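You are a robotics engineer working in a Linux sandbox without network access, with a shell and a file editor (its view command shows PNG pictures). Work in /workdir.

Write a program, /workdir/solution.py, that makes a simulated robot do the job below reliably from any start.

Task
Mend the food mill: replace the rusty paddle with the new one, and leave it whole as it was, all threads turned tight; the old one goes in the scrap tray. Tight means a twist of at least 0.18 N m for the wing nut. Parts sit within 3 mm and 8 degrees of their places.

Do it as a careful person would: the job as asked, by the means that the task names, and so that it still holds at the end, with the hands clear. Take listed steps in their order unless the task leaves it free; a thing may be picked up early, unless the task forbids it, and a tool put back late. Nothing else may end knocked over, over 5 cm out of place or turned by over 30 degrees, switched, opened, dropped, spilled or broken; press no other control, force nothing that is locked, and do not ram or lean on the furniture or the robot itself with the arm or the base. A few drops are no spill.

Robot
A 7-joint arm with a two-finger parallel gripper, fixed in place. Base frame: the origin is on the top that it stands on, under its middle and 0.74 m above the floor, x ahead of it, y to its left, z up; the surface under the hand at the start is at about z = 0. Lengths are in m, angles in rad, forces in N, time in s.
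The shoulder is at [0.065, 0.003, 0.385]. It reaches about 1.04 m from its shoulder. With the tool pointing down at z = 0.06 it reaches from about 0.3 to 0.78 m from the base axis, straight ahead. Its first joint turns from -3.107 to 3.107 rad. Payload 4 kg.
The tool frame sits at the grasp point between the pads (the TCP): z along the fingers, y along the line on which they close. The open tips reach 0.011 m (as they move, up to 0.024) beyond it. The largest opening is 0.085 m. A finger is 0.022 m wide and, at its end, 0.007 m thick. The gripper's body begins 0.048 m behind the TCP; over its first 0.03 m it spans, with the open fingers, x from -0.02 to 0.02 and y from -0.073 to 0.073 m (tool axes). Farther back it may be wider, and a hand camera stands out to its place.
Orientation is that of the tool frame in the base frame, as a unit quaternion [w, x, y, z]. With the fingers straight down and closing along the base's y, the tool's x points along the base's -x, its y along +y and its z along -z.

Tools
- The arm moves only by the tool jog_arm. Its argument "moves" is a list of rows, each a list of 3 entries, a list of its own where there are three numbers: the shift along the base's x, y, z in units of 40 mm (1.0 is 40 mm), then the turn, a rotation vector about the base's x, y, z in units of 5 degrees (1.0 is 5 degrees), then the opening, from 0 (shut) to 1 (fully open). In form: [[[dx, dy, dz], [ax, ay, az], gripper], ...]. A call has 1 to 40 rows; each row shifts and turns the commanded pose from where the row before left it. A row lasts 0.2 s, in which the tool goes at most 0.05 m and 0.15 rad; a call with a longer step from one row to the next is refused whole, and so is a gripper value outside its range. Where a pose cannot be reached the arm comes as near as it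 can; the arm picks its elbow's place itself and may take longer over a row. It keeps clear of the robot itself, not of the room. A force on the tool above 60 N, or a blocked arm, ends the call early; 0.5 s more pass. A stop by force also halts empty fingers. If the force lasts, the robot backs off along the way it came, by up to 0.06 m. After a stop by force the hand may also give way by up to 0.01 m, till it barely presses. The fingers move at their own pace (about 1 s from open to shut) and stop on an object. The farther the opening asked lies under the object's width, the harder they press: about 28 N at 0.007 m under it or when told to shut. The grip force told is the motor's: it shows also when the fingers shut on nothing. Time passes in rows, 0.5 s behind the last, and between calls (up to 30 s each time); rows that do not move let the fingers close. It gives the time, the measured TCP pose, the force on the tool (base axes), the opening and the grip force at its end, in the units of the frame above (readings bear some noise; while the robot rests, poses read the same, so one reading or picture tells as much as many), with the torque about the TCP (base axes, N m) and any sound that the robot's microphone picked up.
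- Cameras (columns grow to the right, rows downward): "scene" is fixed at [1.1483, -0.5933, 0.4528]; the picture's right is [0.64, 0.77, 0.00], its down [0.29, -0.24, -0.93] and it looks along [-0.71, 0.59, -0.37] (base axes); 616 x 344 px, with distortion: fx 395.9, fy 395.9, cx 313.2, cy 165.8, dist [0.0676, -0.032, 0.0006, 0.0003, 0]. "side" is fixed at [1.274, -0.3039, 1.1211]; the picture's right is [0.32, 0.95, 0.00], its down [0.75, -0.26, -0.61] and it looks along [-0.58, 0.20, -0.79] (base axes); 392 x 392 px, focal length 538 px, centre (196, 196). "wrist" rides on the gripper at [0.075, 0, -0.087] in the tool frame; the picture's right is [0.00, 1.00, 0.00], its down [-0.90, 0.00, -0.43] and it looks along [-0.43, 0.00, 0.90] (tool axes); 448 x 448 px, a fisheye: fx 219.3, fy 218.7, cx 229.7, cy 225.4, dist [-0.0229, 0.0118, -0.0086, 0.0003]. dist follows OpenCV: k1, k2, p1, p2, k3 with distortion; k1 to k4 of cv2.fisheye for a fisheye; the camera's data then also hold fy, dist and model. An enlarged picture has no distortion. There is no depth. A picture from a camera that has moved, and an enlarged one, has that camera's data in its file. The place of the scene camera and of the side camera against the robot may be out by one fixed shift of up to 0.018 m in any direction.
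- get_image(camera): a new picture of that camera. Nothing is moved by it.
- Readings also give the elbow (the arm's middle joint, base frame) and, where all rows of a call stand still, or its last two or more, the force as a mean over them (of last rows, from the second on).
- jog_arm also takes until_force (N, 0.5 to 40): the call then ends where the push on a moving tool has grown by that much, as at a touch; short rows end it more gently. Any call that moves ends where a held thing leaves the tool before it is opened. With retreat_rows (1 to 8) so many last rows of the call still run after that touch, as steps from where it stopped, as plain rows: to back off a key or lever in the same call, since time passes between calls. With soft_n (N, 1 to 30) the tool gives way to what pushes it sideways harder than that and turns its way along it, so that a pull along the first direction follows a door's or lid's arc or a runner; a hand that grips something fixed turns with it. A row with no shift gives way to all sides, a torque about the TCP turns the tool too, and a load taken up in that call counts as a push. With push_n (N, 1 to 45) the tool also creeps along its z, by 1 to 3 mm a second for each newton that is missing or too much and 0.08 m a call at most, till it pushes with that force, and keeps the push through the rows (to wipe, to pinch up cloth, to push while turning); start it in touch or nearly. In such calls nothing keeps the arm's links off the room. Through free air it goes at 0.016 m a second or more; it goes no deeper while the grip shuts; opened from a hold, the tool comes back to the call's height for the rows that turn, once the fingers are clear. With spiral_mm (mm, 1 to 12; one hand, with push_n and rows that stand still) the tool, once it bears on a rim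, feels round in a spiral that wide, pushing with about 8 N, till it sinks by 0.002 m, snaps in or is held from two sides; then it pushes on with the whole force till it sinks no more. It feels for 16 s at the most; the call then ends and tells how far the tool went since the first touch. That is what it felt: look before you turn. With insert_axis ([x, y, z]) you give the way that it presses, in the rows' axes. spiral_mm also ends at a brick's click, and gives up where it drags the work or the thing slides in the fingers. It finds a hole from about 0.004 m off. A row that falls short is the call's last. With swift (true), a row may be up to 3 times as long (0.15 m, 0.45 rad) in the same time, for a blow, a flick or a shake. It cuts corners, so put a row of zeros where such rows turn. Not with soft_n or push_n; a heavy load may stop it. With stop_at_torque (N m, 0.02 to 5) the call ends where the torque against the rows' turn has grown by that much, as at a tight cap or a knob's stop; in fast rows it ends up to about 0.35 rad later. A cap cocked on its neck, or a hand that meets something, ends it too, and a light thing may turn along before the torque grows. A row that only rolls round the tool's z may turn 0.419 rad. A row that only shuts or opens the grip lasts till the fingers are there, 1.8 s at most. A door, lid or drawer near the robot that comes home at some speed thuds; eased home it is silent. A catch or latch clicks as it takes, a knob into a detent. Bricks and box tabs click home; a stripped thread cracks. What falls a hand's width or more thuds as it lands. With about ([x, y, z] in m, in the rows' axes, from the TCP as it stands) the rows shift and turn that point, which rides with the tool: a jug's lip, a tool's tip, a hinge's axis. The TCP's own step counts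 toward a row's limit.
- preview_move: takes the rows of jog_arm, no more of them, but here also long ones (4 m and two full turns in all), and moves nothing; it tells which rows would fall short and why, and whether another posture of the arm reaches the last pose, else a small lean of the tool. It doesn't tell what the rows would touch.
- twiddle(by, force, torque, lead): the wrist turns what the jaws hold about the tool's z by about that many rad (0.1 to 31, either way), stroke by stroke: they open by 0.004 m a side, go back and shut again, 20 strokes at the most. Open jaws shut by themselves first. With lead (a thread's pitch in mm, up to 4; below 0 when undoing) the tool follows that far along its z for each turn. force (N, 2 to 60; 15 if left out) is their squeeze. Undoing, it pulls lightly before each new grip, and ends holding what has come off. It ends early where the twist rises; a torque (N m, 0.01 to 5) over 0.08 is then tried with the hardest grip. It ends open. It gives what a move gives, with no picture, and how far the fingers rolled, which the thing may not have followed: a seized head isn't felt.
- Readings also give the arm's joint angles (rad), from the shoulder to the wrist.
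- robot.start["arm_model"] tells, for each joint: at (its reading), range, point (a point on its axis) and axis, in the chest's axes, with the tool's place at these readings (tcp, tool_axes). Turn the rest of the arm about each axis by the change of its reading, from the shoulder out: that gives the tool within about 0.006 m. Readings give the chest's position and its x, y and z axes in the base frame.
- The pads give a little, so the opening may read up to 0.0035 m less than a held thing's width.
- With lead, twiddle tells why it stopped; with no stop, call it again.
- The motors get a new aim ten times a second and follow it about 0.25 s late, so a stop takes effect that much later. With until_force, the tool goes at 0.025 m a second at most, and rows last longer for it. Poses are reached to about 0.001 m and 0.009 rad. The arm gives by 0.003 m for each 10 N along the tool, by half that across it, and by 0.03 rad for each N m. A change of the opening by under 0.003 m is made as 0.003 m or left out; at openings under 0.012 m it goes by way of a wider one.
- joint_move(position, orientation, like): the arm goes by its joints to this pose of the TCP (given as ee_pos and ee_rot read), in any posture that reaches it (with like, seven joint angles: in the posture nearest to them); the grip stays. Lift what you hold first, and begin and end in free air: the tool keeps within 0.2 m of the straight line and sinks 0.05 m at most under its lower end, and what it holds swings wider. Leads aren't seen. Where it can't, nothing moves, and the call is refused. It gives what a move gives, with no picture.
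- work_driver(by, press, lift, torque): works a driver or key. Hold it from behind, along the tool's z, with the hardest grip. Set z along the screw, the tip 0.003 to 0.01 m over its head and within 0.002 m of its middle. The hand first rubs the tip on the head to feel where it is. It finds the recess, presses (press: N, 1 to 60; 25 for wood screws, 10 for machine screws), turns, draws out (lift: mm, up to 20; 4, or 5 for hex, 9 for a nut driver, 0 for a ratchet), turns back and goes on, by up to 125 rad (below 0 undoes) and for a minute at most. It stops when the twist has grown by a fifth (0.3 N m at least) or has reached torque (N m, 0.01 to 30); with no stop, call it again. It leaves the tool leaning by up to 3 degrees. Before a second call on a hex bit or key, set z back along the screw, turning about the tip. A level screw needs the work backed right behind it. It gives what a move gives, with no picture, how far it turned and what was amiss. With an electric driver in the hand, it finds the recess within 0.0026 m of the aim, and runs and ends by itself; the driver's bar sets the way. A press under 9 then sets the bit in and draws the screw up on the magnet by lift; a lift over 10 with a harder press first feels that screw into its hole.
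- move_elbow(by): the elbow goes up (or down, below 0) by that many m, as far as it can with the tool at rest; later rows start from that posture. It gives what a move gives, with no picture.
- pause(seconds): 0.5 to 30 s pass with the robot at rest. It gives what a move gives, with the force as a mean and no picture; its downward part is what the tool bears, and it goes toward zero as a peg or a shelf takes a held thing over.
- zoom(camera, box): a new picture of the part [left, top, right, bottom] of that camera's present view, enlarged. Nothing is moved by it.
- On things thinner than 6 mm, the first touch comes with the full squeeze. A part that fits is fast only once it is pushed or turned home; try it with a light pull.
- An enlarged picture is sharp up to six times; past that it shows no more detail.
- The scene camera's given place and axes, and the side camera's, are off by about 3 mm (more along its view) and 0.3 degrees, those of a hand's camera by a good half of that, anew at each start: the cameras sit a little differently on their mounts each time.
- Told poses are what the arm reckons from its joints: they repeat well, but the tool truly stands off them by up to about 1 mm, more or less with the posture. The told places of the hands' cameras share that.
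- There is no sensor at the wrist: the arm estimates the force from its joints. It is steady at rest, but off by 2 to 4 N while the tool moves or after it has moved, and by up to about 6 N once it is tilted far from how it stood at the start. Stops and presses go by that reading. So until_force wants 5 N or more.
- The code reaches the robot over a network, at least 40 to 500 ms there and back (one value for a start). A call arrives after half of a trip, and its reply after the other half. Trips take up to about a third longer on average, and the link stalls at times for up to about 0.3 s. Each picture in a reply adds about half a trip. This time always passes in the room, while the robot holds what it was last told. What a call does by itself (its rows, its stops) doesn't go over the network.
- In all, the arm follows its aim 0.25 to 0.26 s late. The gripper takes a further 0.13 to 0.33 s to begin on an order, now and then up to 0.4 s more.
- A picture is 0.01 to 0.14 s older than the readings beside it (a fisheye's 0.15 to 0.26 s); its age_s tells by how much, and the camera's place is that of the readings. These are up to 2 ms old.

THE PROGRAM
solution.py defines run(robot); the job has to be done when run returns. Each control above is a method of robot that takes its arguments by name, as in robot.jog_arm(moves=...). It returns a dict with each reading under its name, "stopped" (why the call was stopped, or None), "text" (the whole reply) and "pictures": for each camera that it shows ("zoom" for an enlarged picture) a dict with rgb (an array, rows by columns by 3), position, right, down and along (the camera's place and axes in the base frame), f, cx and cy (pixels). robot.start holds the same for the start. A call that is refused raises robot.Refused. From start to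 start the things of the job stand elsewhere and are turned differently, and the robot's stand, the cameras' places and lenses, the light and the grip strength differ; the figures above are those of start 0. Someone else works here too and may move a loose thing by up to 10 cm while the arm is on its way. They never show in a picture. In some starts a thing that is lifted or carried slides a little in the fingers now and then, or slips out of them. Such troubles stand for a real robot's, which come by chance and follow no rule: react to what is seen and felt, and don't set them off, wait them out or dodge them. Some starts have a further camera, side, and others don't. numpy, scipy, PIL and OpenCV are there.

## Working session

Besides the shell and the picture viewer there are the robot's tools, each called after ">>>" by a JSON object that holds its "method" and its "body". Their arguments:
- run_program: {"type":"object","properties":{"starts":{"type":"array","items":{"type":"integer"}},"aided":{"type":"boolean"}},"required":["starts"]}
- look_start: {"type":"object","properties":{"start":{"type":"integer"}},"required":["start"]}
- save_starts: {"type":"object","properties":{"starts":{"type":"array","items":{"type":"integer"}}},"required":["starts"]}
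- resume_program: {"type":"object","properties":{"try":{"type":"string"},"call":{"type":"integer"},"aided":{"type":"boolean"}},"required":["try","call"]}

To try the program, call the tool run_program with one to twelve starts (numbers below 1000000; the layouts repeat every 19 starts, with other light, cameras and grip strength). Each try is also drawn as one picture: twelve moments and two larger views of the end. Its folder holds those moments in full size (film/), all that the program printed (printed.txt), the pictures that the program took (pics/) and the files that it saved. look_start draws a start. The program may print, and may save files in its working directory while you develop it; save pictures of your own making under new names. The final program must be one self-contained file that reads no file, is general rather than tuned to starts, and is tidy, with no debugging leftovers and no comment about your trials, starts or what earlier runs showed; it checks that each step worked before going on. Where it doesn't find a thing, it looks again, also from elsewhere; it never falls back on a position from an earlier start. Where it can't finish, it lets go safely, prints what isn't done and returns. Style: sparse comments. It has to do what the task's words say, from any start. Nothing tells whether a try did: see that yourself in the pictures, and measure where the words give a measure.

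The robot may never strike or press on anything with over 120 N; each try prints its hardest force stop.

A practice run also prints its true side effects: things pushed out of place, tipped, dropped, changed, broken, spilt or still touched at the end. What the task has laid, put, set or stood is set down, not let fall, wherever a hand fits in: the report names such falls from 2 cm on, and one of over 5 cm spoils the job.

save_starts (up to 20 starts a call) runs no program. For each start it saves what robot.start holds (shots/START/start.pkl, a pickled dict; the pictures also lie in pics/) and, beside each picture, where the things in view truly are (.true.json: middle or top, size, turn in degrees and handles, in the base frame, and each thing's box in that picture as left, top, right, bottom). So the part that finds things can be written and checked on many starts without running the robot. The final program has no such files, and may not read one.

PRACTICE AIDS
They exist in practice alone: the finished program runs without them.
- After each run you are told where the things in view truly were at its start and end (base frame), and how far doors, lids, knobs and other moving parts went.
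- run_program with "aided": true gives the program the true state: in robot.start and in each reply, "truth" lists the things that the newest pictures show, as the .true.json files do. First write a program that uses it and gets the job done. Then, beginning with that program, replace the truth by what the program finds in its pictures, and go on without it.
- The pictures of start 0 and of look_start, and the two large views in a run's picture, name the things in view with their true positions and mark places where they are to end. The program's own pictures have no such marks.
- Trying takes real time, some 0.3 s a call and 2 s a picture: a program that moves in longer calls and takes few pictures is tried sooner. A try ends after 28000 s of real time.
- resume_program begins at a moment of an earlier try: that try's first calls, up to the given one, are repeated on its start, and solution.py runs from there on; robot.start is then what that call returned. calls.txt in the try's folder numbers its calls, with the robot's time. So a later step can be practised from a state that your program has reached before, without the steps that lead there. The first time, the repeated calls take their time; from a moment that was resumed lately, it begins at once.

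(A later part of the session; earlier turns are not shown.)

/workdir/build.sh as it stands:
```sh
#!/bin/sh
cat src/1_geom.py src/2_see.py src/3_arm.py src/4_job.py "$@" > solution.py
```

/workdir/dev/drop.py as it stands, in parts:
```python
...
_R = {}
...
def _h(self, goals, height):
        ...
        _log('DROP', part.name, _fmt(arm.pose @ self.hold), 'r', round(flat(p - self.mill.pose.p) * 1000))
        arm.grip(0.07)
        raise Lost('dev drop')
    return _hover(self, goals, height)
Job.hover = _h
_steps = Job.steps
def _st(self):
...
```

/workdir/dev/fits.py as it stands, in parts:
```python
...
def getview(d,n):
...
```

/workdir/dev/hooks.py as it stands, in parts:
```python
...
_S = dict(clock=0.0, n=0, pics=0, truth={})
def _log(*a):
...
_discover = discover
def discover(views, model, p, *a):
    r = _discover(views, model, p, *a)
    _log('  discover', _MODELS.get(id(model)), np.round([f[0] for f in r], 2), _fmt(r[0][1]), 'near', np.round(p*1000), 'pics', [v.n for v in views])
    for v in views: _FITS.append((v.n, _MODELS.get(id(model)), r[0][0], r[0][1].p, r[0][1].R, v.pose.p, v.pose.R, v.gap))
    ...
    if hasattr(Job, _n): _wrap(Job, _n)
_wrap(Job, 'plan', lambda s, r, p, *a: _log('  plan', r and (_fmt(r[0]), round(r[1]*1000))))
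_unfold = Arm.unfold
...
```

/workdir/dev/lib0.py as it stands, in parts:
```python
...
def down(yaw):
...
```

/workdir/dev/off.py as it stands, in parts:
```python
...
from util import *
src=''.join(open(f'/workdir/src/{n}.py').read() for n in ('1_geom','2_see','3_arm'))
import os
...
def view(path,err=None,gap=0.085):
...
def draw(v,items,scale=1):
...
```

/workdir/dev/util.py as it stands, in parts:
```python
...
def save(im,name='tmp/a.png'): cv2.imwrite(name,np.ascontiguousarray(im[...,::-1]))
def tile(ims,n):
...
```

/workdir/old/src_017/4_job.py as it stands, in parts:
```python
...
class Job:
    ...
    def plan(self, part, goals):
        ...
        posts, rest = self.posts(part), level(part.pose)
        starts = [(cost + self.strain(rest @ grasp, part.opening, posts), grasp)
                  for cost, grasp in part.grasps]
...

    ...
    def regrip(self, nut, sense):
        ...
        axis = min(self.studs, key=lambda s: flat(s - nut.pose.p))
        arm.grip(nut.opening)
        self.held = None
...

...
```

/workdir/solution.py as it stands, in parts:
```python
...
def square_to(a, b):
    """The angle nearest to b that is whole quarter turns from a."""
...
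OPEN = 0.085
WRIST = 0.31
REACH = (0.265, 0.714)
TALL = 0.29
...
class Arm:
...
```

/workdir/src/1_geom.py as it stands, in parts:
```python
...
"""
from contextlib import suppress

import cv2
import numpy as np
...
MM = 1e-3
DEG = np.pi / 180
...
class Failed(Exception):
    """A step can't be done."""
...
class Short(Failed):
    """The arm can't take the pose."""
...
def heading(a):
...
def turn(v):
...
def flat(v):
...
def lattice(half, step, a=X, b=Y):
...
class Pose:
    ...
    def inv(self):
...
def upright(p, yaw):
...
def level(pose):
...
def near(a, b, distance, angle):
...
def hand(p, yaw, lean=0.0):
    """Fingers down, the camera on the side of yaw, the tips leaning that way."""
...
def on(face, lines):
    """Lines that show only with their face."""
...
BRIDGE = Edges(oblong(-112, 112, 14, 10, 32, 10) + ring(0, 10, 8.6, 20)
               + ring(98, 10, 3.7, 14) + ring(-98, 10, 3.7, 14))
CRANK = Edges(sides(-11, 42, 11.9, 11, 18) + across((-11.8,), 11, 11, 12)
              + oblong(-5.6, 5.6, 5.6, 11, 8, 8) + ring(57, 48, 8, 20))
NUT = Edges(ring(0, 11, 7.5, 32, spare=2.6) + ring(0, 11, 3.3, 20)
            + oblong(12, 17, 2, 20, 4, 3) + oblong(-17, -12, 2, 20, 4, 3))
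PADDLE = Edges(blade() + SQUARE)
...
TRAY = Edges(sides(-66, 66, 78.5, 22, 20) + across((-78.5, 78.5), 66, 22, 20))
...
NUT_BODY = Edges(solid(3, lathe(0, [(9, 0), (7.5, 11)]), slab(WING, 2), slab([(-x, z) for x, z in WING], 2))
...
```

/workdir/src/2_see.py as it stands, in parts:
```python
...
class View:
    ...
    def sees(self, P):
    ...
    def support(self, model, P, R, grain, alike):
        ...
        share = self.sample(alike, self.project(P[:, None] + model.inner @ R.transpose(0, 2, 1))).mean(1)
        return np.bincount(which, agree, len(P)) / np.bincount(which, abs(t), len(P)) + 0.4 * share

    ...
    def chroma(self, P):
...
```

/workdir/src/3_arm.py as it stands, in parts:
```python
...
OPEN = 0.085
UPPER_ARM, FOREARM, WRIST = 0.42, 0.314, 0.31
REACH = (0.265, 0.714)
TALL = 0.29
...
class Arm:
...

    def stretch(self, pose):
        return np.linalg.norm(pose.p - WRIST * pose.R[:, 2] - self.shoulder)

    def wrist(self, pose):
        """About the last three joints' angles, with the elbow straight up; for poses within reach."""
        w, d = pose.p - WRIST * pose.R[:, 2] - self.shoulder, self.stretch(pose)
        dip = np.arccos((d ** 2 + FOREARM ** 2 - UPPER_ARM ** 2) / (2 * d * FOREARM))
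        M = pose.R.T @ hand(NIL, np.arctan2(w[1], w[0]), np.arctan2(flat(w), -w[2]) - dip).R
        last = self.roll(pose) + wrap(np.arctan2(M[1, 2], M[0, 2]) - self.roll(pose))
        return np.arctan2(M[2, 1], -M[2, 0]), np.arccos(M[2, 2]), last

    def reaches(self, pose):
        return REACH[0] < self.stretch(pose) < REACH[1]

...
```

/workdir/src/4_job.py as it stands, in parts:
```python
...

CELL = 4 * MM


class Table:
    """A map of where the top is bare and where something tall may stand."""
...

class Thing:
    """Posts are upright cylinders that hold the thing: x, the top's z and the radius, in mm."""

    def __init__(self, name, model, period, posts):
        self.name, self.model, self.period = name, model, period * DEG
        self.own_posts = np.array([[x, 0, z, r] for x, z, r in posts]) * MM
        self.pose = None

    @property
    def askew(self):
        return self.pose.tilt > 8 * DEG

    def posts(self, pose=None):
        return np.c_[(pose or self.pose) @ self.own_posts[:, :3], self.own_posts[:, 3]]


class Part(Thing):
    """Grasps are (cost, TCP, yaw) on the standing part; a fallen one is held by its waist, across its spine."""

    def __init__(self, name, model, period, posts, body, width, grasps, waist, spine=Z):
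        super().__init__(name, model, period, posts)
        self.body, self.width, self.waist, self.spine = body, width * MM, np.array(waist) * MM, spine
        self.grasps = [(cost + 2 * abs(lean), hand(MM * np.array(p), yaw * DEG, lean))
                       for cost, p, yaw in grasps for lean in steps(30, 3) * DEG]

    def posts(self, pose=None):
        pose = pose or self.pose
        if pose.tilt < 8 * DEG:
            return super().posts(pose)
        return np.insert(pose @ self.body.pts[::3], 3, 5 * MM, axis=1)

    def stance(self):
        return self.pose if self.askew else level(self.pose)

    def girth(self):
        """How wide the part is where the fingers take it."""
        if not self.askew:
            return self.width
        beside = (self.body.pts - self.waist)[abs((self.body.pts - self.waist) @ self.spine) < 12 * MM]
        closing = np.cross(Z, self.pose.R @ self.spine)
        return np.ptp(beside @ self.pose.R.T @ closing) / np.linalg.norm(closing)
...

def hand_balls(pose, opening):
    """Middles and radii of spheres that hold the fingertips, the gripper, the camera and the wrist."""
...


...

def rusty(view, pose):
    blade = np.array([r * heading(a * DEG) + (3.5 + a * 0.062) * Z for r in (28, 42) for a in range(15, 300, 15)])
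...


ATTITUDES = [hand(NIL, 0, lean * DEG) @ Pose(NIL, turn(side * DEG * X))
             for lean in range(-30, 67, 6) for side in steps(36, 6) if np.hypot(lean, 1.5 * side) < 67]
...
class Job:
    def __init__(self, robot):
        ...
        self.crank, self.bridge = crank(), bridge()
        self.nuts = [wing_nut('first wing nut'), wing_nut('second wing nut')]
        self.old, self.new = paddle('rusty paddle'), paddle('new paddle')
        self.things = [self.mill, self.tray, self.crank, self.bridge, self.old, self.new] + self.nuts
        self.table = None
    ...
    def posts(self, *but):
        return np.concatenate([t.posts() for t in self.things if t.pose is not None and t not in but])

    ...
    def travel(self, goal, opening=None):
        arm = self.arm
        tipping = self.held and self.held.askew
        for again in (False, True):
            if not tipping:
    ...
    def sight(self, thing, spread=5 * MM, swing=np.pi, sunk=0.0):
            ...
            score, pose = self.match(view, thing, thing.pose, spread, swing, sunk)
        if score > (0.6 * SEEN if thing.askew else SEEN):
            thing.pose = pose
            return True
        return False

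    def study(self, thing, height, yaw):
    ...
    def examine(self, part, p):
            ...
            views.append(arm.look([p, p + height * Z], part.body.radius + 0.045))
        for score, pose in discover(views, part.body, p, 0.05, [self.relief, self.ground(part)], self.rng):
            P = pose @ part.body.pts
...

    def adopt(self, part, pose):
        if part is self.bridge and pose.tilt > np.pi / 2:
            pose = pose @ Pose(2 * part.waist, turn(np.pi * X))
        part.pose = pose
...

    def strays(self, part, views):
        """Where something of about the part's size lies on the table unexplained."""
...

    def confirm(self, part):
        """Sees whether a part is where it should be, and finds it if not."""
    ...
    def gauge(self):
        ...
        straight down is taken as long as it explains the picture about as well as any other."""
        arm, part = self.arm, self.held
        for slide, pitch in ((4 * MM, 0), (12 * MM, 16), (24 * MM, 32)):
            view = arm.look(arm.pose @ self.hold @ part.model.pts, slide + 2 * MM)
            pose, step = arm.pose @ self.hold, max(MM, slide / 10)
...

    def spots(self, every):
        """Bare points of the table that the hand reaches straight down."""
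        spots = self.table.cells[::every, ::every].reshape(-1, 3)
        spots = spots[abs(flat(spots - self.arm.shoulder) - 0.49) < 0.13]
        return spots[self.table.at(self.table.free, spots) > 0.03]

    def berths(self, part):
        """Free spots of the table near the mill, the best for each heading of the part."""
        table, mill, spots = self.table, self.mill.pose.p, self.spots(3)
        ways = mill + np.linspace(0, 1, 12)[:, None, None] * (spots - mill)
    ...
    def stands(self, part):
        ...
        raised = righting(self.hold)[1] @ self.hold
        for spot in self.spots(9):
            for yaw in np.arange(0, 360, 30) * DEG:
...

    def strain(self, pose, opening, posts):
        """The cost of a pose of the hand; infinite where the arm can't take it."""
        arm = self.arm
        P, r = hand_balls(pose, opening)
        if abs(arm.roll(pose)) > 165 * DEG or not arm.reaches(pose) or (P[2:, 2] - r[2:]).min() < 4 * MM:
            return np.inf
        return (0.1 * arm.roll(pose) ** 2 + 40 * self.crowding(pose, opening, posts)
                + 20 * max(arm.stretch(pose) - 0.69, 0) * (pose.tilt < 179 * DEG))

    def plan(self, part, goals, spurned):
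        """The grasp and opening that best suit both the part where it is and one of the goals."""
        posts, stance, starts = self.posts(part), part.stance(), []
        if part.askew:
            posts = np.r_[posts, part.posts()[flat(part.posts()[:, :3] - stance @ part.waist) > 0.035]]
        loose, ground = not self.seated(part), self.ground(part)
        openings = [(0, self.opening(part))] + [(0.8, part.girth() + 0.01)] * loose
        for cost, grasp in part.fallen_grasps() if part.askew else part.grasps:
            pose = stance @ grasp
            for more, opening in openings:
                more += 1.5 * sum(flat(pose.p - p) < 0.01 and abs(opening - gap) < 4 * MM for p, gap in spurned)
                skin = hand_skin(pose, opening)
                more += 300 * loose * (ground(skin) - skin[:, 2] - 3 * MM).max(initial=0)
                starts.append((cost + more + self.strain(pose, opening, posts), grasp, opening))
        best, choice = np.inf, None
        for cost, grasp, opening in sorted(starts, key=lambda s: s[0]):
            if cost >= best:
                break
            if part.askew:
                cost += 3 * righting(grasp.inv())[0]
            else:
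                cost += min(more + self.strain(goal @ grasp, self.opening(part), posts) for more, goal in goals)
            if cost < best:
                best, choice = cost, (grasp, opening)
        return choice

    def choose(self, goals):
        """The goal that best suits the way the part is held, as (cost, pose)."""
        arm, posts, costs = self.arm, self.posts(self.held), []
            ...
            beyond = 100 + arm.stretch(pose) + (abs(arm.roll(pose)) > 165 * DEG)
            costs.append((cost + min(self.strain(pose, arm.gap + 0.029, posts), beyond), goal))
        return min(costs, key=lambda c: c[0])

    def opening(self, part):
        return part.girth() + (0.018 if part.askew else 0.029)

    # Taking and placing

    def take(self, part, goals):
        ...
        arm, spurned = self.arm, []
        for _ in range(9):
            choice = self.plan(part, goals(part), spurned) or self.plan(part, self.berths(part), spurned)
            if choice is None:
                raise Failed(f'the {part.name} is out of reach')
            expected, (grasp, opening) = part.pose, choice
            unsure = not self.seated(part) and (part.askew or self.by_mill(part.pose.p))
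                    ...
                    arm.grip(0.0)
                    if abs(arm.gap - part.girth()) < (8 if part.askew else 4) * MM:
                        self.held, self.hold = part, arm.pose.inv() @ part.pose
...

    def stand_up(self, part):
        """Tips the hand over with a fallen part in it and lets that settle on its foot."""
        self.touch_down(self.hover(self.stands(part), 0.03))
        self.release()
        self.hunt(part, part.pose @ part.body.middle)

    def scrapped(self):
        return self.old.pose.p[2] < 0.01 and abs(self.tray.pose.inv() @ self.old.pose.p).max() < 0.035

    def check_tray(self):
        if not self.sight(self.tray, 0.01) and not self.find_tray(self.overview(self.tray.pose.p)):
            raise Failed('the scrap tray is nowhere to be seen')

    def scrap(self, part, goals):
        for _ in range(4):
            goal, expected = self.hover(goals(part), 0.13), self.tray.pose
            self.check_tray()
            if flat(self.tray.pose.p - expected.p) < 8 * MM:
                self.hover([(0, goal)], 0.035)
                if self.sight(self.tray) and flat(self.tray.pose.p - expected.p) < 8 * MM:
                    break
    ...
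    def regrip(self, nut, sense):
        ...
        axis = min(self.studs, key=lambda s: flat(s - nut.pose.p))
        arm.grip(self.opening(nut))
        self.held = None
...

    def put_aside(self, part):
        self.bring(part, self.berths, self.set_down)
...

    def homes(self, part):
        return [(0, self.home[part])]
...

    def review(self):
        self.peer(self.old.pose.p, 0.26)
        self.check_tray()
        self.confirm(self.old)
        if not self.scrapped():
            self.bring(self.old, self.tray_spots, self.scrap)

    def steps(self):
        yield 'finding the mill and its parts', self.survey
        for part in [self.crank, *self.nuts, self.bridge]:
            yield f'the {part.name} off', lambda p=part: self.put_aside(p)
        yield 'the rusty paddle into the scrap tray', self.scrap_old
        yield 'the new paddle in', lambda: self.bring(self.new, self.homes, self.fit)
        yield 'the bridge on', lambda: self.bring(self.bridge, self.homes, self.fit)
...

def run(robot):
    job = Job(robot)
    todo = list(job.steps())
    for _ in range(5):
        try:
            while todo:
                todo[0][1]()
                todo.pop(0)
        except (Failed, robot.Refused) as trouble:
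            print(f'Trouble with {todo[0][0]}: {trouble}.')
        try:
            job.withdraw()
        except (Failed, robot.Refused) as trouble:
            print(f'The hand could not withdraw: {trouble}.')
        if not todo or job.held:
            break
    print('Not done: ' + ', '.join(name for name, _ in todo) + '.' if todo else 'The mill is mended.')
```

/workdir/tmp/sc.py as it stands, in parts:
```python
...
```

View /workdir/tmp/a.png

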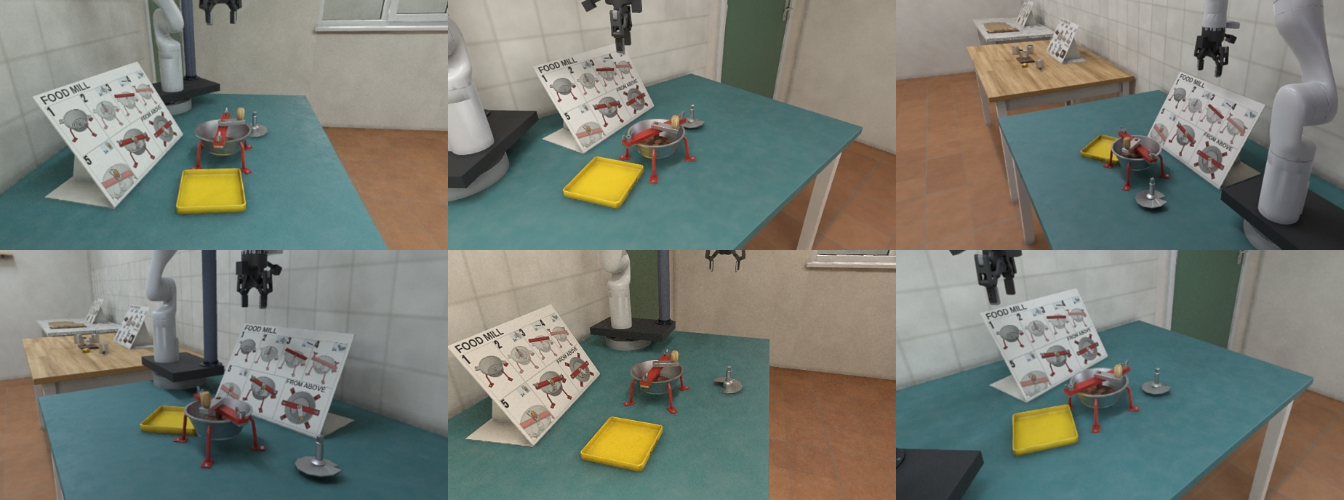

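```bash
cd /workdir && python - <<'EOF'
def sub(f, a, b, n=1):
    s=open(f).read(); assert s.count(a)==n, (f, a, s.count(a)); open(f,'w').write(s.replace(a,b))
def between(f, a, b, new):
    s=open(f).read(); i=s.index(a); k=s.index(b,i); open(f,'w').write(s[:i]+new+s[k:])
g,s,a,j=[f'src/{n}.py' for n in ('1_geom','2_see','3_arm','4_job')]
sub(a,"UPPER_ARM, FOREARM, WRIST = 0.42, 0.314, 0.31\n","WRIST = 0.31\n")
between(a,"    def stretch(self, pose):","    def reaches(self, pose):",'''    def wrist(self, pose):
        """Where the wrist is, from the shoulder."""
        return pose.p - WRIST * pose.R[:, 2] - self.shoulder

    def stretch(self, pose):
        return np.linalg.norm(self.wrist(pose))

''')
between(j,"class Thing:","def hand_balls",'''class Thing:
    """Posts are upright cylinders that hold the thing: x, the top's z and the radius, in mm."""

    def __init__(self, name, model, period, posts):
        self.name, self.period = name, period * DEG
        self.model = self.body = model
        self.own_posts = np.array([[x, 0, z, r] for x, z, r in posts]) * MM
        self.pose, self.tints = None, []

    @property
    def askew(self):
        return self.pose.tilt > 8 * DEG

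    def posts(self, pose=None):
        return np.c_[(pose or self.pose) @ self.own_posts[:, :3], self.own_posts[:, 3]]


class Part(Thing):
    """Grasps are (cost, TCP, yaw) on the standing part; a fallen one is held by a waist, across its spine."""

    def __init__(self, name, model, period, posts, body, tints, width, grasps, waists, spine=Z):
        super().__init__(name, model, period, posts)
        self.body, self.tints, self.waists, self.spine = body, tints, np.array(waists) * MM, spine
        self.width, self.opening = width * MM, width * MM + CLEAR
        self.standing = [(cost + 2 * abs(lean), hand(MM * np.array(p), yaw * DEG, lean), self.width)
                         for cost, p, yaw in grasps for lean in steps(30, 3) * DEG]

    def posts(self, pose=None):
        pose = pose or self.pose
        if pose.tilt < 8 * DEG:
            return super().posts(pose)
        return np.insert(pose @ self.body.pts[::3], 3, 5 * MM, axis=1)

    def stance(self):
        return self.pose if self.askew else level(self.pose)

    def grasps(self):
        """Ways to take the part as it now is, as (cost, grasp, how wide it is there)."""
        if not self.askew:
            return self.standing
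        spine, found = self.pose.R @ self.spine, []
        for p, lean, end, off in product(self.pose @ self.waists, steps(45, 5) * DEG, (0, 180), (-10, 0, 10)):
            depth = min(9 * MM, (p[2] - 11 * MM * abs(np.sin(lean))) / np.cos(lean))
            grasp = self.pose.inv() @ hand(p, np.arctan2(spine[1], spine[0]) + (end + off) * DEG, lean)
            x, y, z = (grasp.inv() @ self.body.pts).T
            girth = 2 * abs(y[(abs(x) < 12 * MM) & (z < depth)]).max(initial=0)
            if depth > (5 * MM if lean else 2 * MM) and girth < 0.05:
                cost = abs(lean) + abs(off) / 10 + 20 * np.linalg.norm(grasp.p - self.waists[0])
                found.append((cost, grasp + (depth - fingertip(girth)) * grasp.R[:, 2], girth))
        return found


def paddle(name, tints):
    grasps = [(cost, (0, 0, z), yaw) for cost, z in ((0, 72), (0.2, 81)) for yaw in range(0, 360, 15)]
    return Part(name, PADDLE, 360, [(0, 22, 51), (0, 84, 9)], PADDLE_BODY, tints, 16, grasps, [(0, 0, 55)])


def wing_nut(name, tints):
    grasps = [(0, (0, 0, 25.5), yaw) for yaw in (0, 180)]
    return Part(name, NUT, 180, [(0, 20, 18)], NUT_BODY, tints, 17, grasps, [(0, 0, 15)])


def crank():
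    grasps = [(0, (24, 0, 26), 180), (0.5, (24, 0, 26), 0)]
    posts = [(0, 11, 15), (28, 11, 15), (57, 48, 13)]
    return Part('crank', CRANK, 360, posts, CRANK_BODY, [WOOD], 24, grasps, [(57, 0, 33), (0, 0, 5.5)])


def bridge():
    places = sorted(range(-72, 73, 18), key=abs)
    grasps = [(abs(x) / 25, (x, 0, 25.5), yaw) for x in places for yaw in (0, 180)]
    posts = [(x, 10, 17) for x in range(-98, 99, 28)]
    return Part('bridge', BRIDGE, 180, posts, BRIDGE_BODY, [RED], 28, grasps, [(x, 0, 5) for x in places], X)


''')
sub(j,"CELL = 4 * MM\n","""CELL = 4 * MM
CLEAR = 0.029
STEEL, WOOD, RED, RUST = np.array([(0, 0, 0), (0.2, 0.03, -0.23), (0.55, -0.24, -0.31), (0.35, -0.07, -0.28)])
""")
sub(g,"from contextlib import suppress\n","from contextlib import suppress\nfrom itertools import product\n")
between(j,"def rusty(view, pose):","ATTITUDES","")
sub(j,"""        self.nuts = [wing_nut('first wing nut'), wing_nut('second wing nut')]
        self.old, self.new = paddle('rusty paddle'), paddle('new paddle')
""","""        steel = [STEEL]
        self.nuts = [wing_nut('first wing nut', steel), wing_nut('second wing nut', steel)]
        self.old, self.new = paddle('rusty paddle', [RUST]), paddle('new paddle', steel)
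""")
sub(j,"""        if score > (0.6 * SEEN if thing.askew else SEEN):
            thing.pose = pose
            return True
        return False
""","""        if score < (0.6 * SEEN if thing.askew else SEEN):
            return False
        thing.pose, P = pose, pose @ thing.body.inner
        thing.tints.append(np.median(view.chroma(P[view.sees(P)]), 0))
        return True
""")
between(j,"        for score, pose in discover(views","    def adopt",'''        twins = [nut.pose.p for nut in self.nuts if nut is not part]
        for score, pose in discover(views, part.body, np.median(part.tints, 0), p, 0.05,
                                    [self.relief, self.ground(part)], self.rng):
            P = pose @ part.body.pts
            hidden = (P[:, 2] < self.relief(P) - 6 * MM).mean() > 0.5
            if not hidden and np.linalg.norm(pose.p - twins, axis=1).min() > 0.01:
                return score, pose
        return 0, None

''')
sub(j,"Pose(2 * part.waist, turn(np.pi * X))","Pose(2 * part.body.middle, turn(np.pi * X))")
between(j,"    def strays(self","    def confirm",'''    def strays(self, part, views, p):
        """Where something of about the part's size lies unexplained, the likeliest and nearest to p first."""
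        table = self.table
        cells = table.cells + 8 * MM * Z
        odd = table.covered(views, 8 * MM) & np.any([view.sees(cells) for view in views], 0)
        odd &= ~table.under(self.posts(part), 6 * MM) & (table.tall > 0.015)
        odd &= abs(flat(cells - self.arm.shoulder) - 0.58) < 0.34
        size = np.ptp(part.body.pts, axis=0)[:2].prod() / CELL ** 2
        blobs = [(blob.sum() / size, table.cells[blob].mean(0)) for blob in table.blobs(odd)]
        blobs.sort(key=lambda b: 0.05 * abs(np.log(b[0] / 0.6)) + flat(b[1] - p))
        return [spot for share, spot in blobs if 0.12 < share < 5][:6]

    def hunt(self, part, p, views=None):
        """Looks closely at whatever lies about unexplained, then round p and in and about the mill."""
        p, mill, tried, best = p * [1, 1, 0], self.mill.pose.p, [], (0, None)
        hiding = [mill] + [mill + 0.075 * heading(k * 60 * DEG) for k in range(6)]
        for swing in (None, 0, 0.25, -0.25):
            if swing is not None:
                views = self.overview(turn(swing * Z) @ p)
                self.find_tray(views)
            elif views is None:
                self.peer(p, 0.3)
                views = [self.arm.look()]
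            spots, tried = self.strays(part, views, p), tried * bool(swing)
            if part.pose is not None:
                spots += [p] + sorted(hiding, key=lambda spot: flat(spot - p)) * (swing is not None)
            for spot in spots:
                if all(flat(spot - other) > 0.02 for other in tried):
                    best = max(best, self.examine(part, spot), key=lambda f: f[0])
                    tried.append(spot)
                if best[0] > 1.1 * SEEN:
                    return self.adopt(part, best[1])
            if best[0] > 0.8 * SEEN and swing is not None:
                return self.adopt(part, best[1])
        raise Failed(f'the {part.name} is nowhere to be seen')

''')
sub(j,'''    def spots(self, every):
        """Bare points of the table that the hand reaches straight down."""
        spots = self.table.cells[::every, ::every].reshape(-1, 3)
        spots = spots[abs(flat(spots - self.arm.shoulder) - 0.49) < 0.13]
''','''    def spots(self, every, farthest):
        """Bare points of the table in front of the arm."""
        spots = self.table.cells[::every, ::every].reshape(-1, 3)
        spots = spots[(flat(spots - self.arm.shoulder) > 0.36) & (flat(spots - self.arm.shoulder) < farthest)]
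''')
sub(j,"self.spots(3)","self.spots(3, 0.62)")
sub(j,"self.spots(9)","self.spots(9, 0.7)")
between(j,"    def strain(self","    def choose",'''    def strain(self, pose, opening, posts):
        """The cost of a pose of the hand; infinite where the arm can't take it."""
        arm = self.arm
        P, r = hand_balls(pose, opening)
        roll = abs(arm.roll(pose))
        if roll > 165 * DEG or not arm.reaches(pose) or (P[2:, 2] - r[2:]).min() < 4 * MM:
            return np.inf
        cost = 0.1 * roll ** 2 + 40 * self.crowding(pose, opening, posts)
        if pose.tilt < 179 * DEG:
            cost += 20 * max(arm.stretch(pose) - 0.69, 0) + 30 * max(0.36 - flat(arm.wrist(pose)), 0)
        return cost + 2 * roll * max(pose.R[2, 0] - 0.5, 0)

    def plan(self, part, goals, spurned):
        """The (grasp, girth, opening) that best suits both the part where it is and one of the goals."""
        posts, own, stance, starts = self.posts(part), part.posts(), part.stance(), []
        loose, ground = not self.seated(part), self.ground(part)
        clearances = [(0, 0.018 if part.askew else CLEAR)] + [(0.8, 0.01)] * loose
        for (cost, grasp, girth), (more, clearance) in product(part.grasps(), clearances):
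            pose, opening = stance @ grasp, girth + clearance
            more += 1.5 * sum(flat(pose.p - p) < 0.01 and abs(opening - gap) < 4 * MM for p, gap in spurned)
            skin = hand_skin(pose, opening)
            more += 300 * loose * (ground(skin) - skin[:, 2] - 3 * MM).max(initial=0)
            beside = own[(flat(own[:, :3] - pose @ (0.015 * Z)) > 0.035) & part.askew]
            starts.append((cost + more + self.strain(pose, opening, np.r_[posts, beside]), grasp, girth, opening))
        best, choice = np.inf, None
        for cost, grasp, *widths in sorted(starts, key=lambda s: s[0]):
            if cost >= best:
                break
            if part.askew:
                cost += 3 * righting(grasp.inv())[0]
            else:
                cost += min(more + self.strain(goal @ grasp, part.opening, posts) for more, goal in goals)
            if cost < best:
                best, choice = cost, (grasp, *widths)
        return choice

''')
sub(j,"arm.gap + 0.029","arm.gap + CLEAR")
between(j,"    def opening(self, part):","    # Taking and placing","")
sub(j,"expected, (grasp, opening) = part.pose, choice","expected, (grasp, girth, opening) = part.pose, choice")
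sub(j,"if abs(arm.gap - part.girth()) < (8 if part.askew else 4) * MM:","if (3 * MM if part.askew else girth - 4 * MM) < arm.gap < girth + 4 * MM:")
sub(j,"""        arm, part = self.arm, self.held
        arm.grip(min(OPEN, max(self.opening(part), arm.gap + 0.02)))
""","""        arm = self.arm
        arm.grip(min(OPEN, arm.gap + CLEAR))
""")
sub(j,"self.opening(part)","part.opening")
sub(j,"self.opening(nut)","nut.opening",2)
between(j,"    def stand_up(self","    def scrapped",'''    def stand_up(self, part):
        """Carries a fallen part to a free spot, tips the hand over there and lets it settle on its foot."""
        arm, stands = self.arm, self.stands(part)
        for _ in range(4):
            goal = self.choose(stands)[1]
            tipped = goal @ self.hold.inv()
            over = arm.leaned(hand(tipped.p + 0.1 * Z, tipped.yaw))
            with suppress(Short):
                self.travel(over)
                self.hover([(0, goal)], 0.03)
                break
            stands = [(cost + 2 * near(pose, goal, 0.1, 40 * DEG), pose) for cost, pose in stands]
        else:
            raise Short(f'the hand can\\'t stand the {part.name} up')
        self.touch_down(goal)
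        self.release()
        arm.reach_for(arm.aim + 0.04 * Z, arm.leaned(over + 0.04 * Z))
        self.hunt(part, part.pose @ part.body.middle)

''')
EOF
grep -n "girth\|\.opening(" src/4_job.py | head -30
```

```text
102:            girth = 2 * abs(y[(abs(x) < 12 * MM) & (z < depth)]).max(initial=0)
103:            if depth > (5 * MM if lean else 2 * MM) and girth < 0.05:
105:                found.append((cost, grasp + (depth - fingertip(girth)) * grasp.R[:, 2], girth))
562:        """The (grasp, girth, opening) that best suits both the part where it is and one of the goals."""
566:        for (cost, grasp, girth), (more, clearance) in product(part.grasps(), clearances):
567:            pose, opening = stance @ grasp, girth + clearance
572:            starts.append((cost + more + self.strain(pose, opening, np.r_[posts, beside]), grasp, girth, opening))
603:            expected, (grasp, girth, opening) = part.pose, choice
620:                    if (3 * MM if part.askew else girth - 4 * MM) < arm.gap < girth + 4 * MM:
```

```bash
cd /workdir && python - <<'EOF'
def sub(f, a, b, n=1):
    s=open(f).read(); assert s.count(a)==n, (f, a, s.count(a)); open(f,'w').write(s.replace(a,b))
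sub('src/4_job.py',"thing.tints.append(np.median(view.chroma(P[view.sees(P)]), 0))","thing.tints.extend(view.chroma(P[view.sees(P)]))")
sub('dev/hooks.py',"def discover(views, model, p, *a):\n    r = _discover(views, model, p, *a)","def discover(views, model, tint, p, *a):\n    r = _discover(views, model, tint, p, *a)")
sub('dev/hooks.py',"'near', np.round(p*1000), 'pics'","'tint', np.round(tint, 2), 'near', np.round(p*1000), 'pics'")
sub('dev/hooks.py',"round(r[1]*1000))))","round(r[1]*1000), round(r[2]*1000))))")
EOF
cat > dev/redisc.py <<'EOF'
# usage: redisc.py RUNDIR first last  -> redo the discover calls whose first picture is in that range
import sys,time; sys.path.insert(0,'/workdir/dev')
from fits import *
from multiprocessing import Pool
d,lo,hi=sys.argv[1],int(sys.argv[2]),int(sys.argv[3])
L=open(d+'/log.txt').read()
def P(m): return upright(np.array([float(m.group(i)) for i in (1,2,3)])*MM*[1,1,0],float(m.group(4))*DEG)
pat=r'\((\S+),(\S+),(\S+) y(\S+)'
class R: start=pickle.load(open('/workdir/shots/0/start.pkl','rb'))
job=Job(R); job.mill.pose=P(re.search(r'cal True .*?'+pat,L)); job.tray.pose=P(max(re.finditer(r'match TRAY \S+ '+pat,L[:3000]),key=lambda m:m.group(0).split()[2]))
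job.table=Table.__new__(Table); t=job.table; t.middle=job.mill.pose.p; t.size=len(steps(0.68,CELL)); t.cells=(t.middle+lattice(0.68,CELL)).reshape(t.size,t.size,3)
mill=job.mill.pose; job.studs=[mill@(s*STUD*X) for s in (1,-1)]
job.bridge.pose=mill+RIM_TOP*Z; job.old.pose=mill+PIN*Z
def one(m):
    name,old,near_,ns=m
    part={'CRANK_BODY':job.crank,'NUT_BODY':job.nuts[0],'BRIDGE_BODY':job.bridge,'PADDLE_BODY':job.new}[name]
    views=[getview(d,n)[0] for n in ns]; t0=time.process_time()
    r=discover(views,part.body,np.median(part.tints,0),near_,0.05,[job.relief,job.ground(part)],np.random.default_rng(0))
    s,p=r[0]
    return ns,name,old,np.round([f[0] for f in r],2),p,time.process_time()-t0
todo=[]
for m in re.finditer(r'discover (\w+) \[(\S+).*near \[(.*?)\] pics \[(.*)\]',L):
    ns=[int(x) for x in m.group(4).split(',')]
    if lo<=ns[0]<=hi: todo.append((m.group(1),m.group(2),np.array(m.group(3).split(),float)*MM,ns))
with Pool(4) as pool: res=pool.map(one,todo)
ims=[]
for ns,name,old,sc,p,t in res:
    print(ns,name,old,'->',sc,np.round(p.p*1000),round(p.yaw/DEG),round(p.tilt/DEG),'%.0fs'%t)
ns,name,old,sc,p,t=max(res,key=lambda r:r[3][0])
for n in ns:
    v=getview(d,n)[0]; ims.append(draw(v,[(globals()[name],p)],448/v.rgb.shape[1]))
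save(tile(ims,3))
EOF
nproc; export OMP_NUM_THREADS=1; python dev/redisc.py runs/021_start0 39 63; cp tmp/a.png tmp/b1.png; python dev/redisc.py runs/021_start9 39 63; cp tmp/a.png tmp/b2.png; python dev/redisc.py runs/021_start10 19 46;  cp tmp/a.png tmp/b3.png; python dev/redisc.py runs/020_start4 61 62; python -c "
import cv2,numpy as np
cv2.imwrite('tmp/a.png',cv2.resize(np.vstack([cv2.imread(f'tmp/{n}.png')[:448,:1344] for n in ('b1','b2','b3')]),None,fx=.8,fy=.8,interpolation=cv2.INTER_AREA))"
```

```text
2
[40, 41, 42] CRANK_BODY 0.32 -> [0.21 0.14 0.13 0.11] [534. -58. 105.] -45 172 8s
[43, 44, 45] CRANK_BODY 0.18 -> [0.04 0.04 0.03 0.02] [519. -11. 131.] -171 85 9s
[46, 47, 48] CRANK_BODY 0.24 -> [0.3  0.28 0.26 0.24] [ 577. -108.   85.] 124 144 8s
[49, 50, 51] CRANK_BODY 0.25 -> [0.14 0.12 0.11 0.1 ] [ 555. -125.   28.] 136 83 8s
[52, 53, 54] CRANK_BODY 0.38 -> [0.08 0.08 0.06 0.06] [ 700. -163.   35.] 144 86 8s
[55, 56, 57] CRANK_BODY 0.23 -> [0.22 0.21 0.2  0.1 ] [ 495. -110.   12.] -49 42 8s
[58, 59, 60] CRANK_BODY 0.34 -> [0.23 0.21 0.05 0.04] [ 565. -164.  110.] 135 175 8s
[61, 62, 63] CRANK_BODY 0.31 -> [0.27 0.26 0.18 0.17] [ 530. -150.   72.] 135 155 8s
[40, 41, 42] CRANK_BODY 0.34 -> [0.2  0.18 0.14 0.1 ] [544. -72. 115.] -48 118 9s
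[43, 44, 45] CRANK_BODY 0.34 -> [0.19 0.17 0.16 0.15] [ 584. -103.  107.] 140 155 8s
[46, 47, 48] CRANK_BODY 0.38 -> [0.22 0.18 0.15 0.15] [ 546. -132.   93.] 134 77 9s
[49, 50, 51] CRANK_BODY 0.32 -> [0.22 0.19 0.19 0.14] [553. -74. 117.] 135 167 9s
[52, 53, 54] CRANK_BODY 0.37 -> [0.05 0.05 0.03 0.03] [ 655. -335.   16.] 134 102 8s
[55, 56, 57] CRANK_BODY 0.37 -> [0.2  0.19 0.19 0.02] [ 525. -124.  108.] -45 174 8s
[58, 59, 60] CRANK_BODY 0.27 -> [0.14 0.09 0.07 0.06] [466. -30. 108.] -45 177 8s
[61, 62, 63] CRANK_BODY 0.37 -> [0.19 0.19 0.19 0.16] [ 535. -118.  129.] 135 94 8s
[20, 21, 22] CRANK_BODY 0.27 -> [0.25 0.21 0.2  0.12] [450. 347.  93.] 45 94 9s
[23, 24, 25] CRANK_BODY 0.33 -> [0.28 0.25 0.13 0.05] [454. 350.  95.] 45 93 9s
[26, 27, 28] CRANK_BODY 0.28 -> [0.32 0.26 0.24 0.17] [487. 353.  35.] -111 85 8s
[29, 30, 31] CRANK_BODY 0.36 -> [0.52 0.21 0.15 0.12] [484. 346. 112.] 63 82 9s
[32, 33, 34] CRANK_BODY 0.36 -> [0.16 0.1  0.02 0.02] [416. 387.  59.] 47 171 8s
[35, 36, 37] CRANK_BODY 0.31 -> [0.28 0.26 0.26 0.25] [535. 412. 101.] -135 177 8s
[38, 39, 40] CRANK_BODY 0.33 -> [0.17 0.06 0.05 0.02] [490. 449.  68.] -156 53 8s
[41, 42, 43] CRANK_BODY 0.31 -> [0.15 0.12 0.12 0.1 ] [425. 450. 102.] 8 37 8s
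[44, 45, 46] CRANK_BODY 0.31 -> [0.28 0.2  0.2  0.19] [530. 408. 109.] -135 171 8s
[61, 62] BRIDGE_BODY 0.45 -> [0.68 0.68 0.67 0.65] [559.  53. 107.] -136 178 5ssol:317: RuntimeWarning: invalid value encountered in divide
```

View /workdir/tmp/a.png

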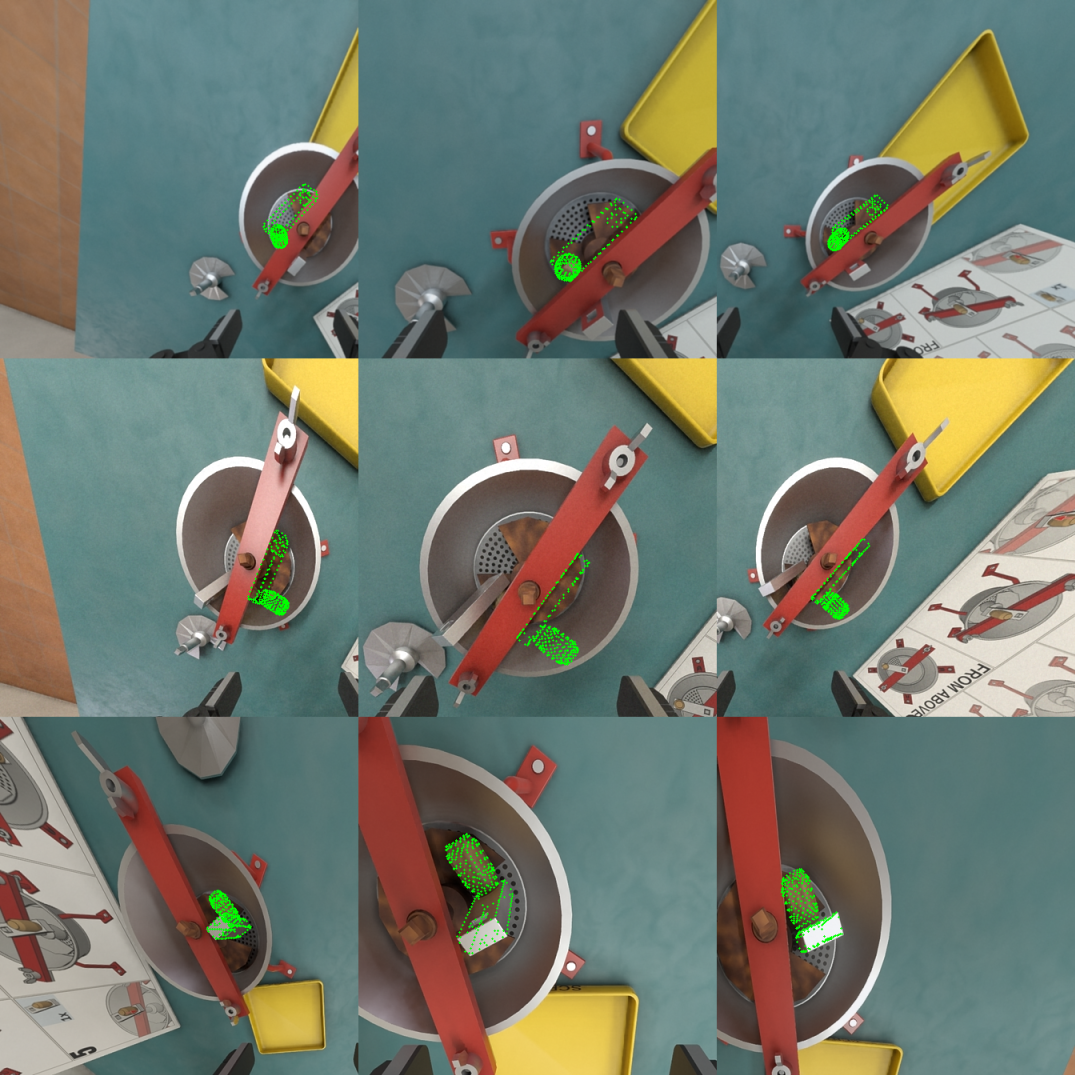

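```bash
cd /workdir && python - <<'EOF'
def sub(f, a, b, n=1):
    s=open(f).read(); assert s.count(a)==n, (f, a, s.count(a)); open(f,'w').write(s.replace(a,b))
def between(f, a, b, new):
    s=open(f).read(); i=s.index(a); k=s.index(b,i) if b else len(s); open(f,'w').write(s[:i]+new+s[k:])
g,s,a,j=[f'src/{n}.py' for n in ('1_geom','2_see','3_arm','4_job')]
sub(s,"return np.bincount(which, agree, len(P)) / np.bincount(which, abs(t), len(P)) + 0.4 * share",
      "return np.bincount(which, agree, len(P)) / (np.bincount(which, abs(t), len(P)) + 1e-9) + 0.4 * share")
sub(j,"""        twins = [nut.pose.p for nut in self.nuts if nut is not part]
""","""        twins = [nut.pose.p for nut in self.nuts if nut is not part and nut.pose]
""")
sub(j,"np.linalg.norm(pose.p - twins, axis=1).min() > 0.01","all(np.linalg.norm(pose.p - twin) > 0.01 for twin in twins)")
sub(j,"""            spots, tried = self.strays(part, views, p), tried * bool(swing)
            if part.pose is not None:
                spots += [p] + sorted(hiding, key=lambda spot: flat(spot - p)) * (swing is not None)
            for spot in spots:
""","""            tried *= bool(swing)
            for spot in self.strays(part, views, p) + [p] + hiding * (swing is not None):
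""")
sub(j,"""        hiding = [mill] + [mill + 0.075 * heading(k * 60 * DEG) for k in range(6)]
""","""        hiding = [mill] + sorted((mill + 0.075 * heading(k * 60 * DEG) for k in range(6)), key=lambda h: flat(h - p))
        part.pose = None
""")
sub(j,"""        for _ in range(9):
            choice = self.plan(""","""        if not part.pose:
            self.hunt(part, self.mill.pose.p)
        for _ in range(9):
            choice = self.plan(""")
sub(j,"""                self.hunt(part, part.pose @ part.body.middle)
        raise Failed(f'the fingers find no hold on the {part.name}')
""","""                self.hunt(part, part.pose @ part.body.middle)
        if not self.seated(part) and flat(part.pose.p - self.mill.pose.p) < 0.08:
            part.pose = None
        raise Failed(f'the fingers find no hold on the {part.name}')
""")
sub(j,"if t.pose is not None and t not in but","if t.pose and t not in but")
sub(j,"""        return self.old.pose.p[2] < 0.01 and abs(self.tray.pose.inv() @ self.old.pose.p).max() < 0.035
""","""        pose = self.old.pose
        return pose and pose.p[2] < 0.01 and abs(self.tray.pose.inv() @ pose.p).max() < 0.035
""")
between(j,"    def put_aside(self","    def homes",'''    def take_off(self, part):
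        if part.pose and part.pose.p[2] > 0.02:
            self.bring(part, self.berths, self.set_down)

    def missing(self):
        return [part for part in [self.crank, *self.nuts] if not part.pose]

    def gather(self):
        for part in self.missing():
            self.bring(part, self.berths, self.set_down)

    def scrap_old(self):
        if self.new not in self.home:
            seat, yaw = self.mill.pose.p + PIN * Z, self.home[self.crank].yaw
            self.old.pose = upright(seat, yaw)
            self.peer(seat, 0.24, self.mill.pose.yaw)
            self.confirm(self.old)
            self.home[self.new] = upright(seat, square_to(yaw, self.old.pose.yaw))
        if not self.scrapped():
            self.bring(self.old, self.tray_spots, self.scrap)

''')
between(j,"    def review(self","        yield 'the rusty",'''    def review(self):
        if self.old.pose:
            self.peer(self.old.pose.p, 0.26)
            self.check_tray()
            self.confirm(self.old)
        self.scrap_old()

    def steps(self):
        yield 'finding the mill and its parts', self.survey
        for part in [self.crank, *self.nuts, self.bridge]:
            yield f'the {part.name} off', lambda p=part: self.take_off(p)
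        yield 'missing parts out of the bowl', self.gather
''')
between(j,"def run(robot):",None,'''def run(robot):
    job = Job(robot)
    steps, done = list(job.steps()), 0
    for _ in range(6):
        try:
            for _, step in steps[done:]:
                step()
                done += 1
        except (Failed, robot.Refused) as trouble:
            print(f'Trouble with {steps[done][0]}: {trouble}.')
        try:
            job.withdraw()
        except (Failed, robot.Refused) as trouble:
            print(f'The hand could not withdraw: {trouble}.')
        if done == len(steps) or job.held:
            break
        # A missing part may lie under the bridge, so the mill is opened again.
        if job.missing():
            done = min(done, 1)
    left = [name for name, _ in steps[done:]]
    print('Not done: ' + ', '.join(left) + '.' if left else 'The mill is mended.')
'''.replace('steps, done = list(job.steps()), 0','agenda, done = list(job.agenda()), 0').replace('steps[','agenda[').replace('len(steps)','len(agenda)'))
sub(j,"def steps(self):","def agenda(self):")
d='dev/drop.py'
between(d,"_steps = Job.steps",None,'''_steps = Job.agenda
def _st(self):
    for name, f in _steps(self):
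        yield name, f
        if name == _LAST: return
Job.agenda = _st
_pic = Arm.look
def _lk(self, *a):
    if _S['clock'] > _R.get('t', 1e9) + _LIMIT: raise _Done
    return _pic(self, *a)
Arm.look = _lk
_run2 = run
def run(robot):
    try: _run2(robot)
    except _Done: print('DEV TIME LIMIT'); _log('! DEV TIME LIMIT')
''')
sub(d,"        arm.grip(0.07)\n","        arm.grip(0.07); _R['t'] = _S['clock']\n")
EOF
grep -n "part.pose\b" src/4_job.py | sed -n 1,60p | cut -c1-140 | grep -n "seated\|hunt"
echo "_SEED, _DROPS, _SPAN, _LAST, _LIMIT = 0, {'bridge': 3}, (0.015, 0.14), 'the bridge off', 420" > tmp/sc.py; ./build.sh dev/hooks.py tmp/sc.py dev/drop.py; python -m pyflakes solution.py 2>/dev/null | head; python -c "import solution" ; rm -f log.txt
```

```text
6:446:            self.hunt(part, part.pose.p)
9:605:            unsure = not self.seated(part) and (part.askew or self.by_mill(part.pose.p))
16:628:                self.hunt(part, part.pose @ part.body.middle)
17:629:        if not self.seated(part) and flat(part.pose.p - self.mill.pose.p) < 0.08:
21:693:                if self.seated(part) and flat(p - part.pose.p) < 0.04:
23:744:        self.hunt(part, part.pose @ part.body.middle)
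```

```bash
cd /workdir && python - <<'EOF'
def sub(f, a, b, n=1):
    s=open(f).read(); assert s.count(a)==n, (f, a, s.count(a)); open(f,'w').write(s.replace(a,b))
j='src/4_job.py'
sub(j,"for part in [self.crank, *self.nuts] if not part.pose]","for part in [self.crank, *self.nuts, self.bridge] if not part.pose]")
sub(j,"agenda, done = list(job.agenda()), 0","agenda, done, stuck = list(job.agenda()), 0, None")
sub(j,"""        # A missing part may lie under the bridge, so the mill is opened again.
        if job.missing():
            done = min(done, 1)
""","""        # The mill is opened again if a part may have fallen into it or twice won't go on.
        again, stuck = done == stuck, done
        if 0 < done < len(agenda) - 1 and (again or job.missing()):
            done, stuck = 1, None
""")
EOF
./build.sh dev/hooks.py tmp/sc.py dev/drop.py; python -c "import solution" ; rm -f log.txt
```

```text
(no output)
```

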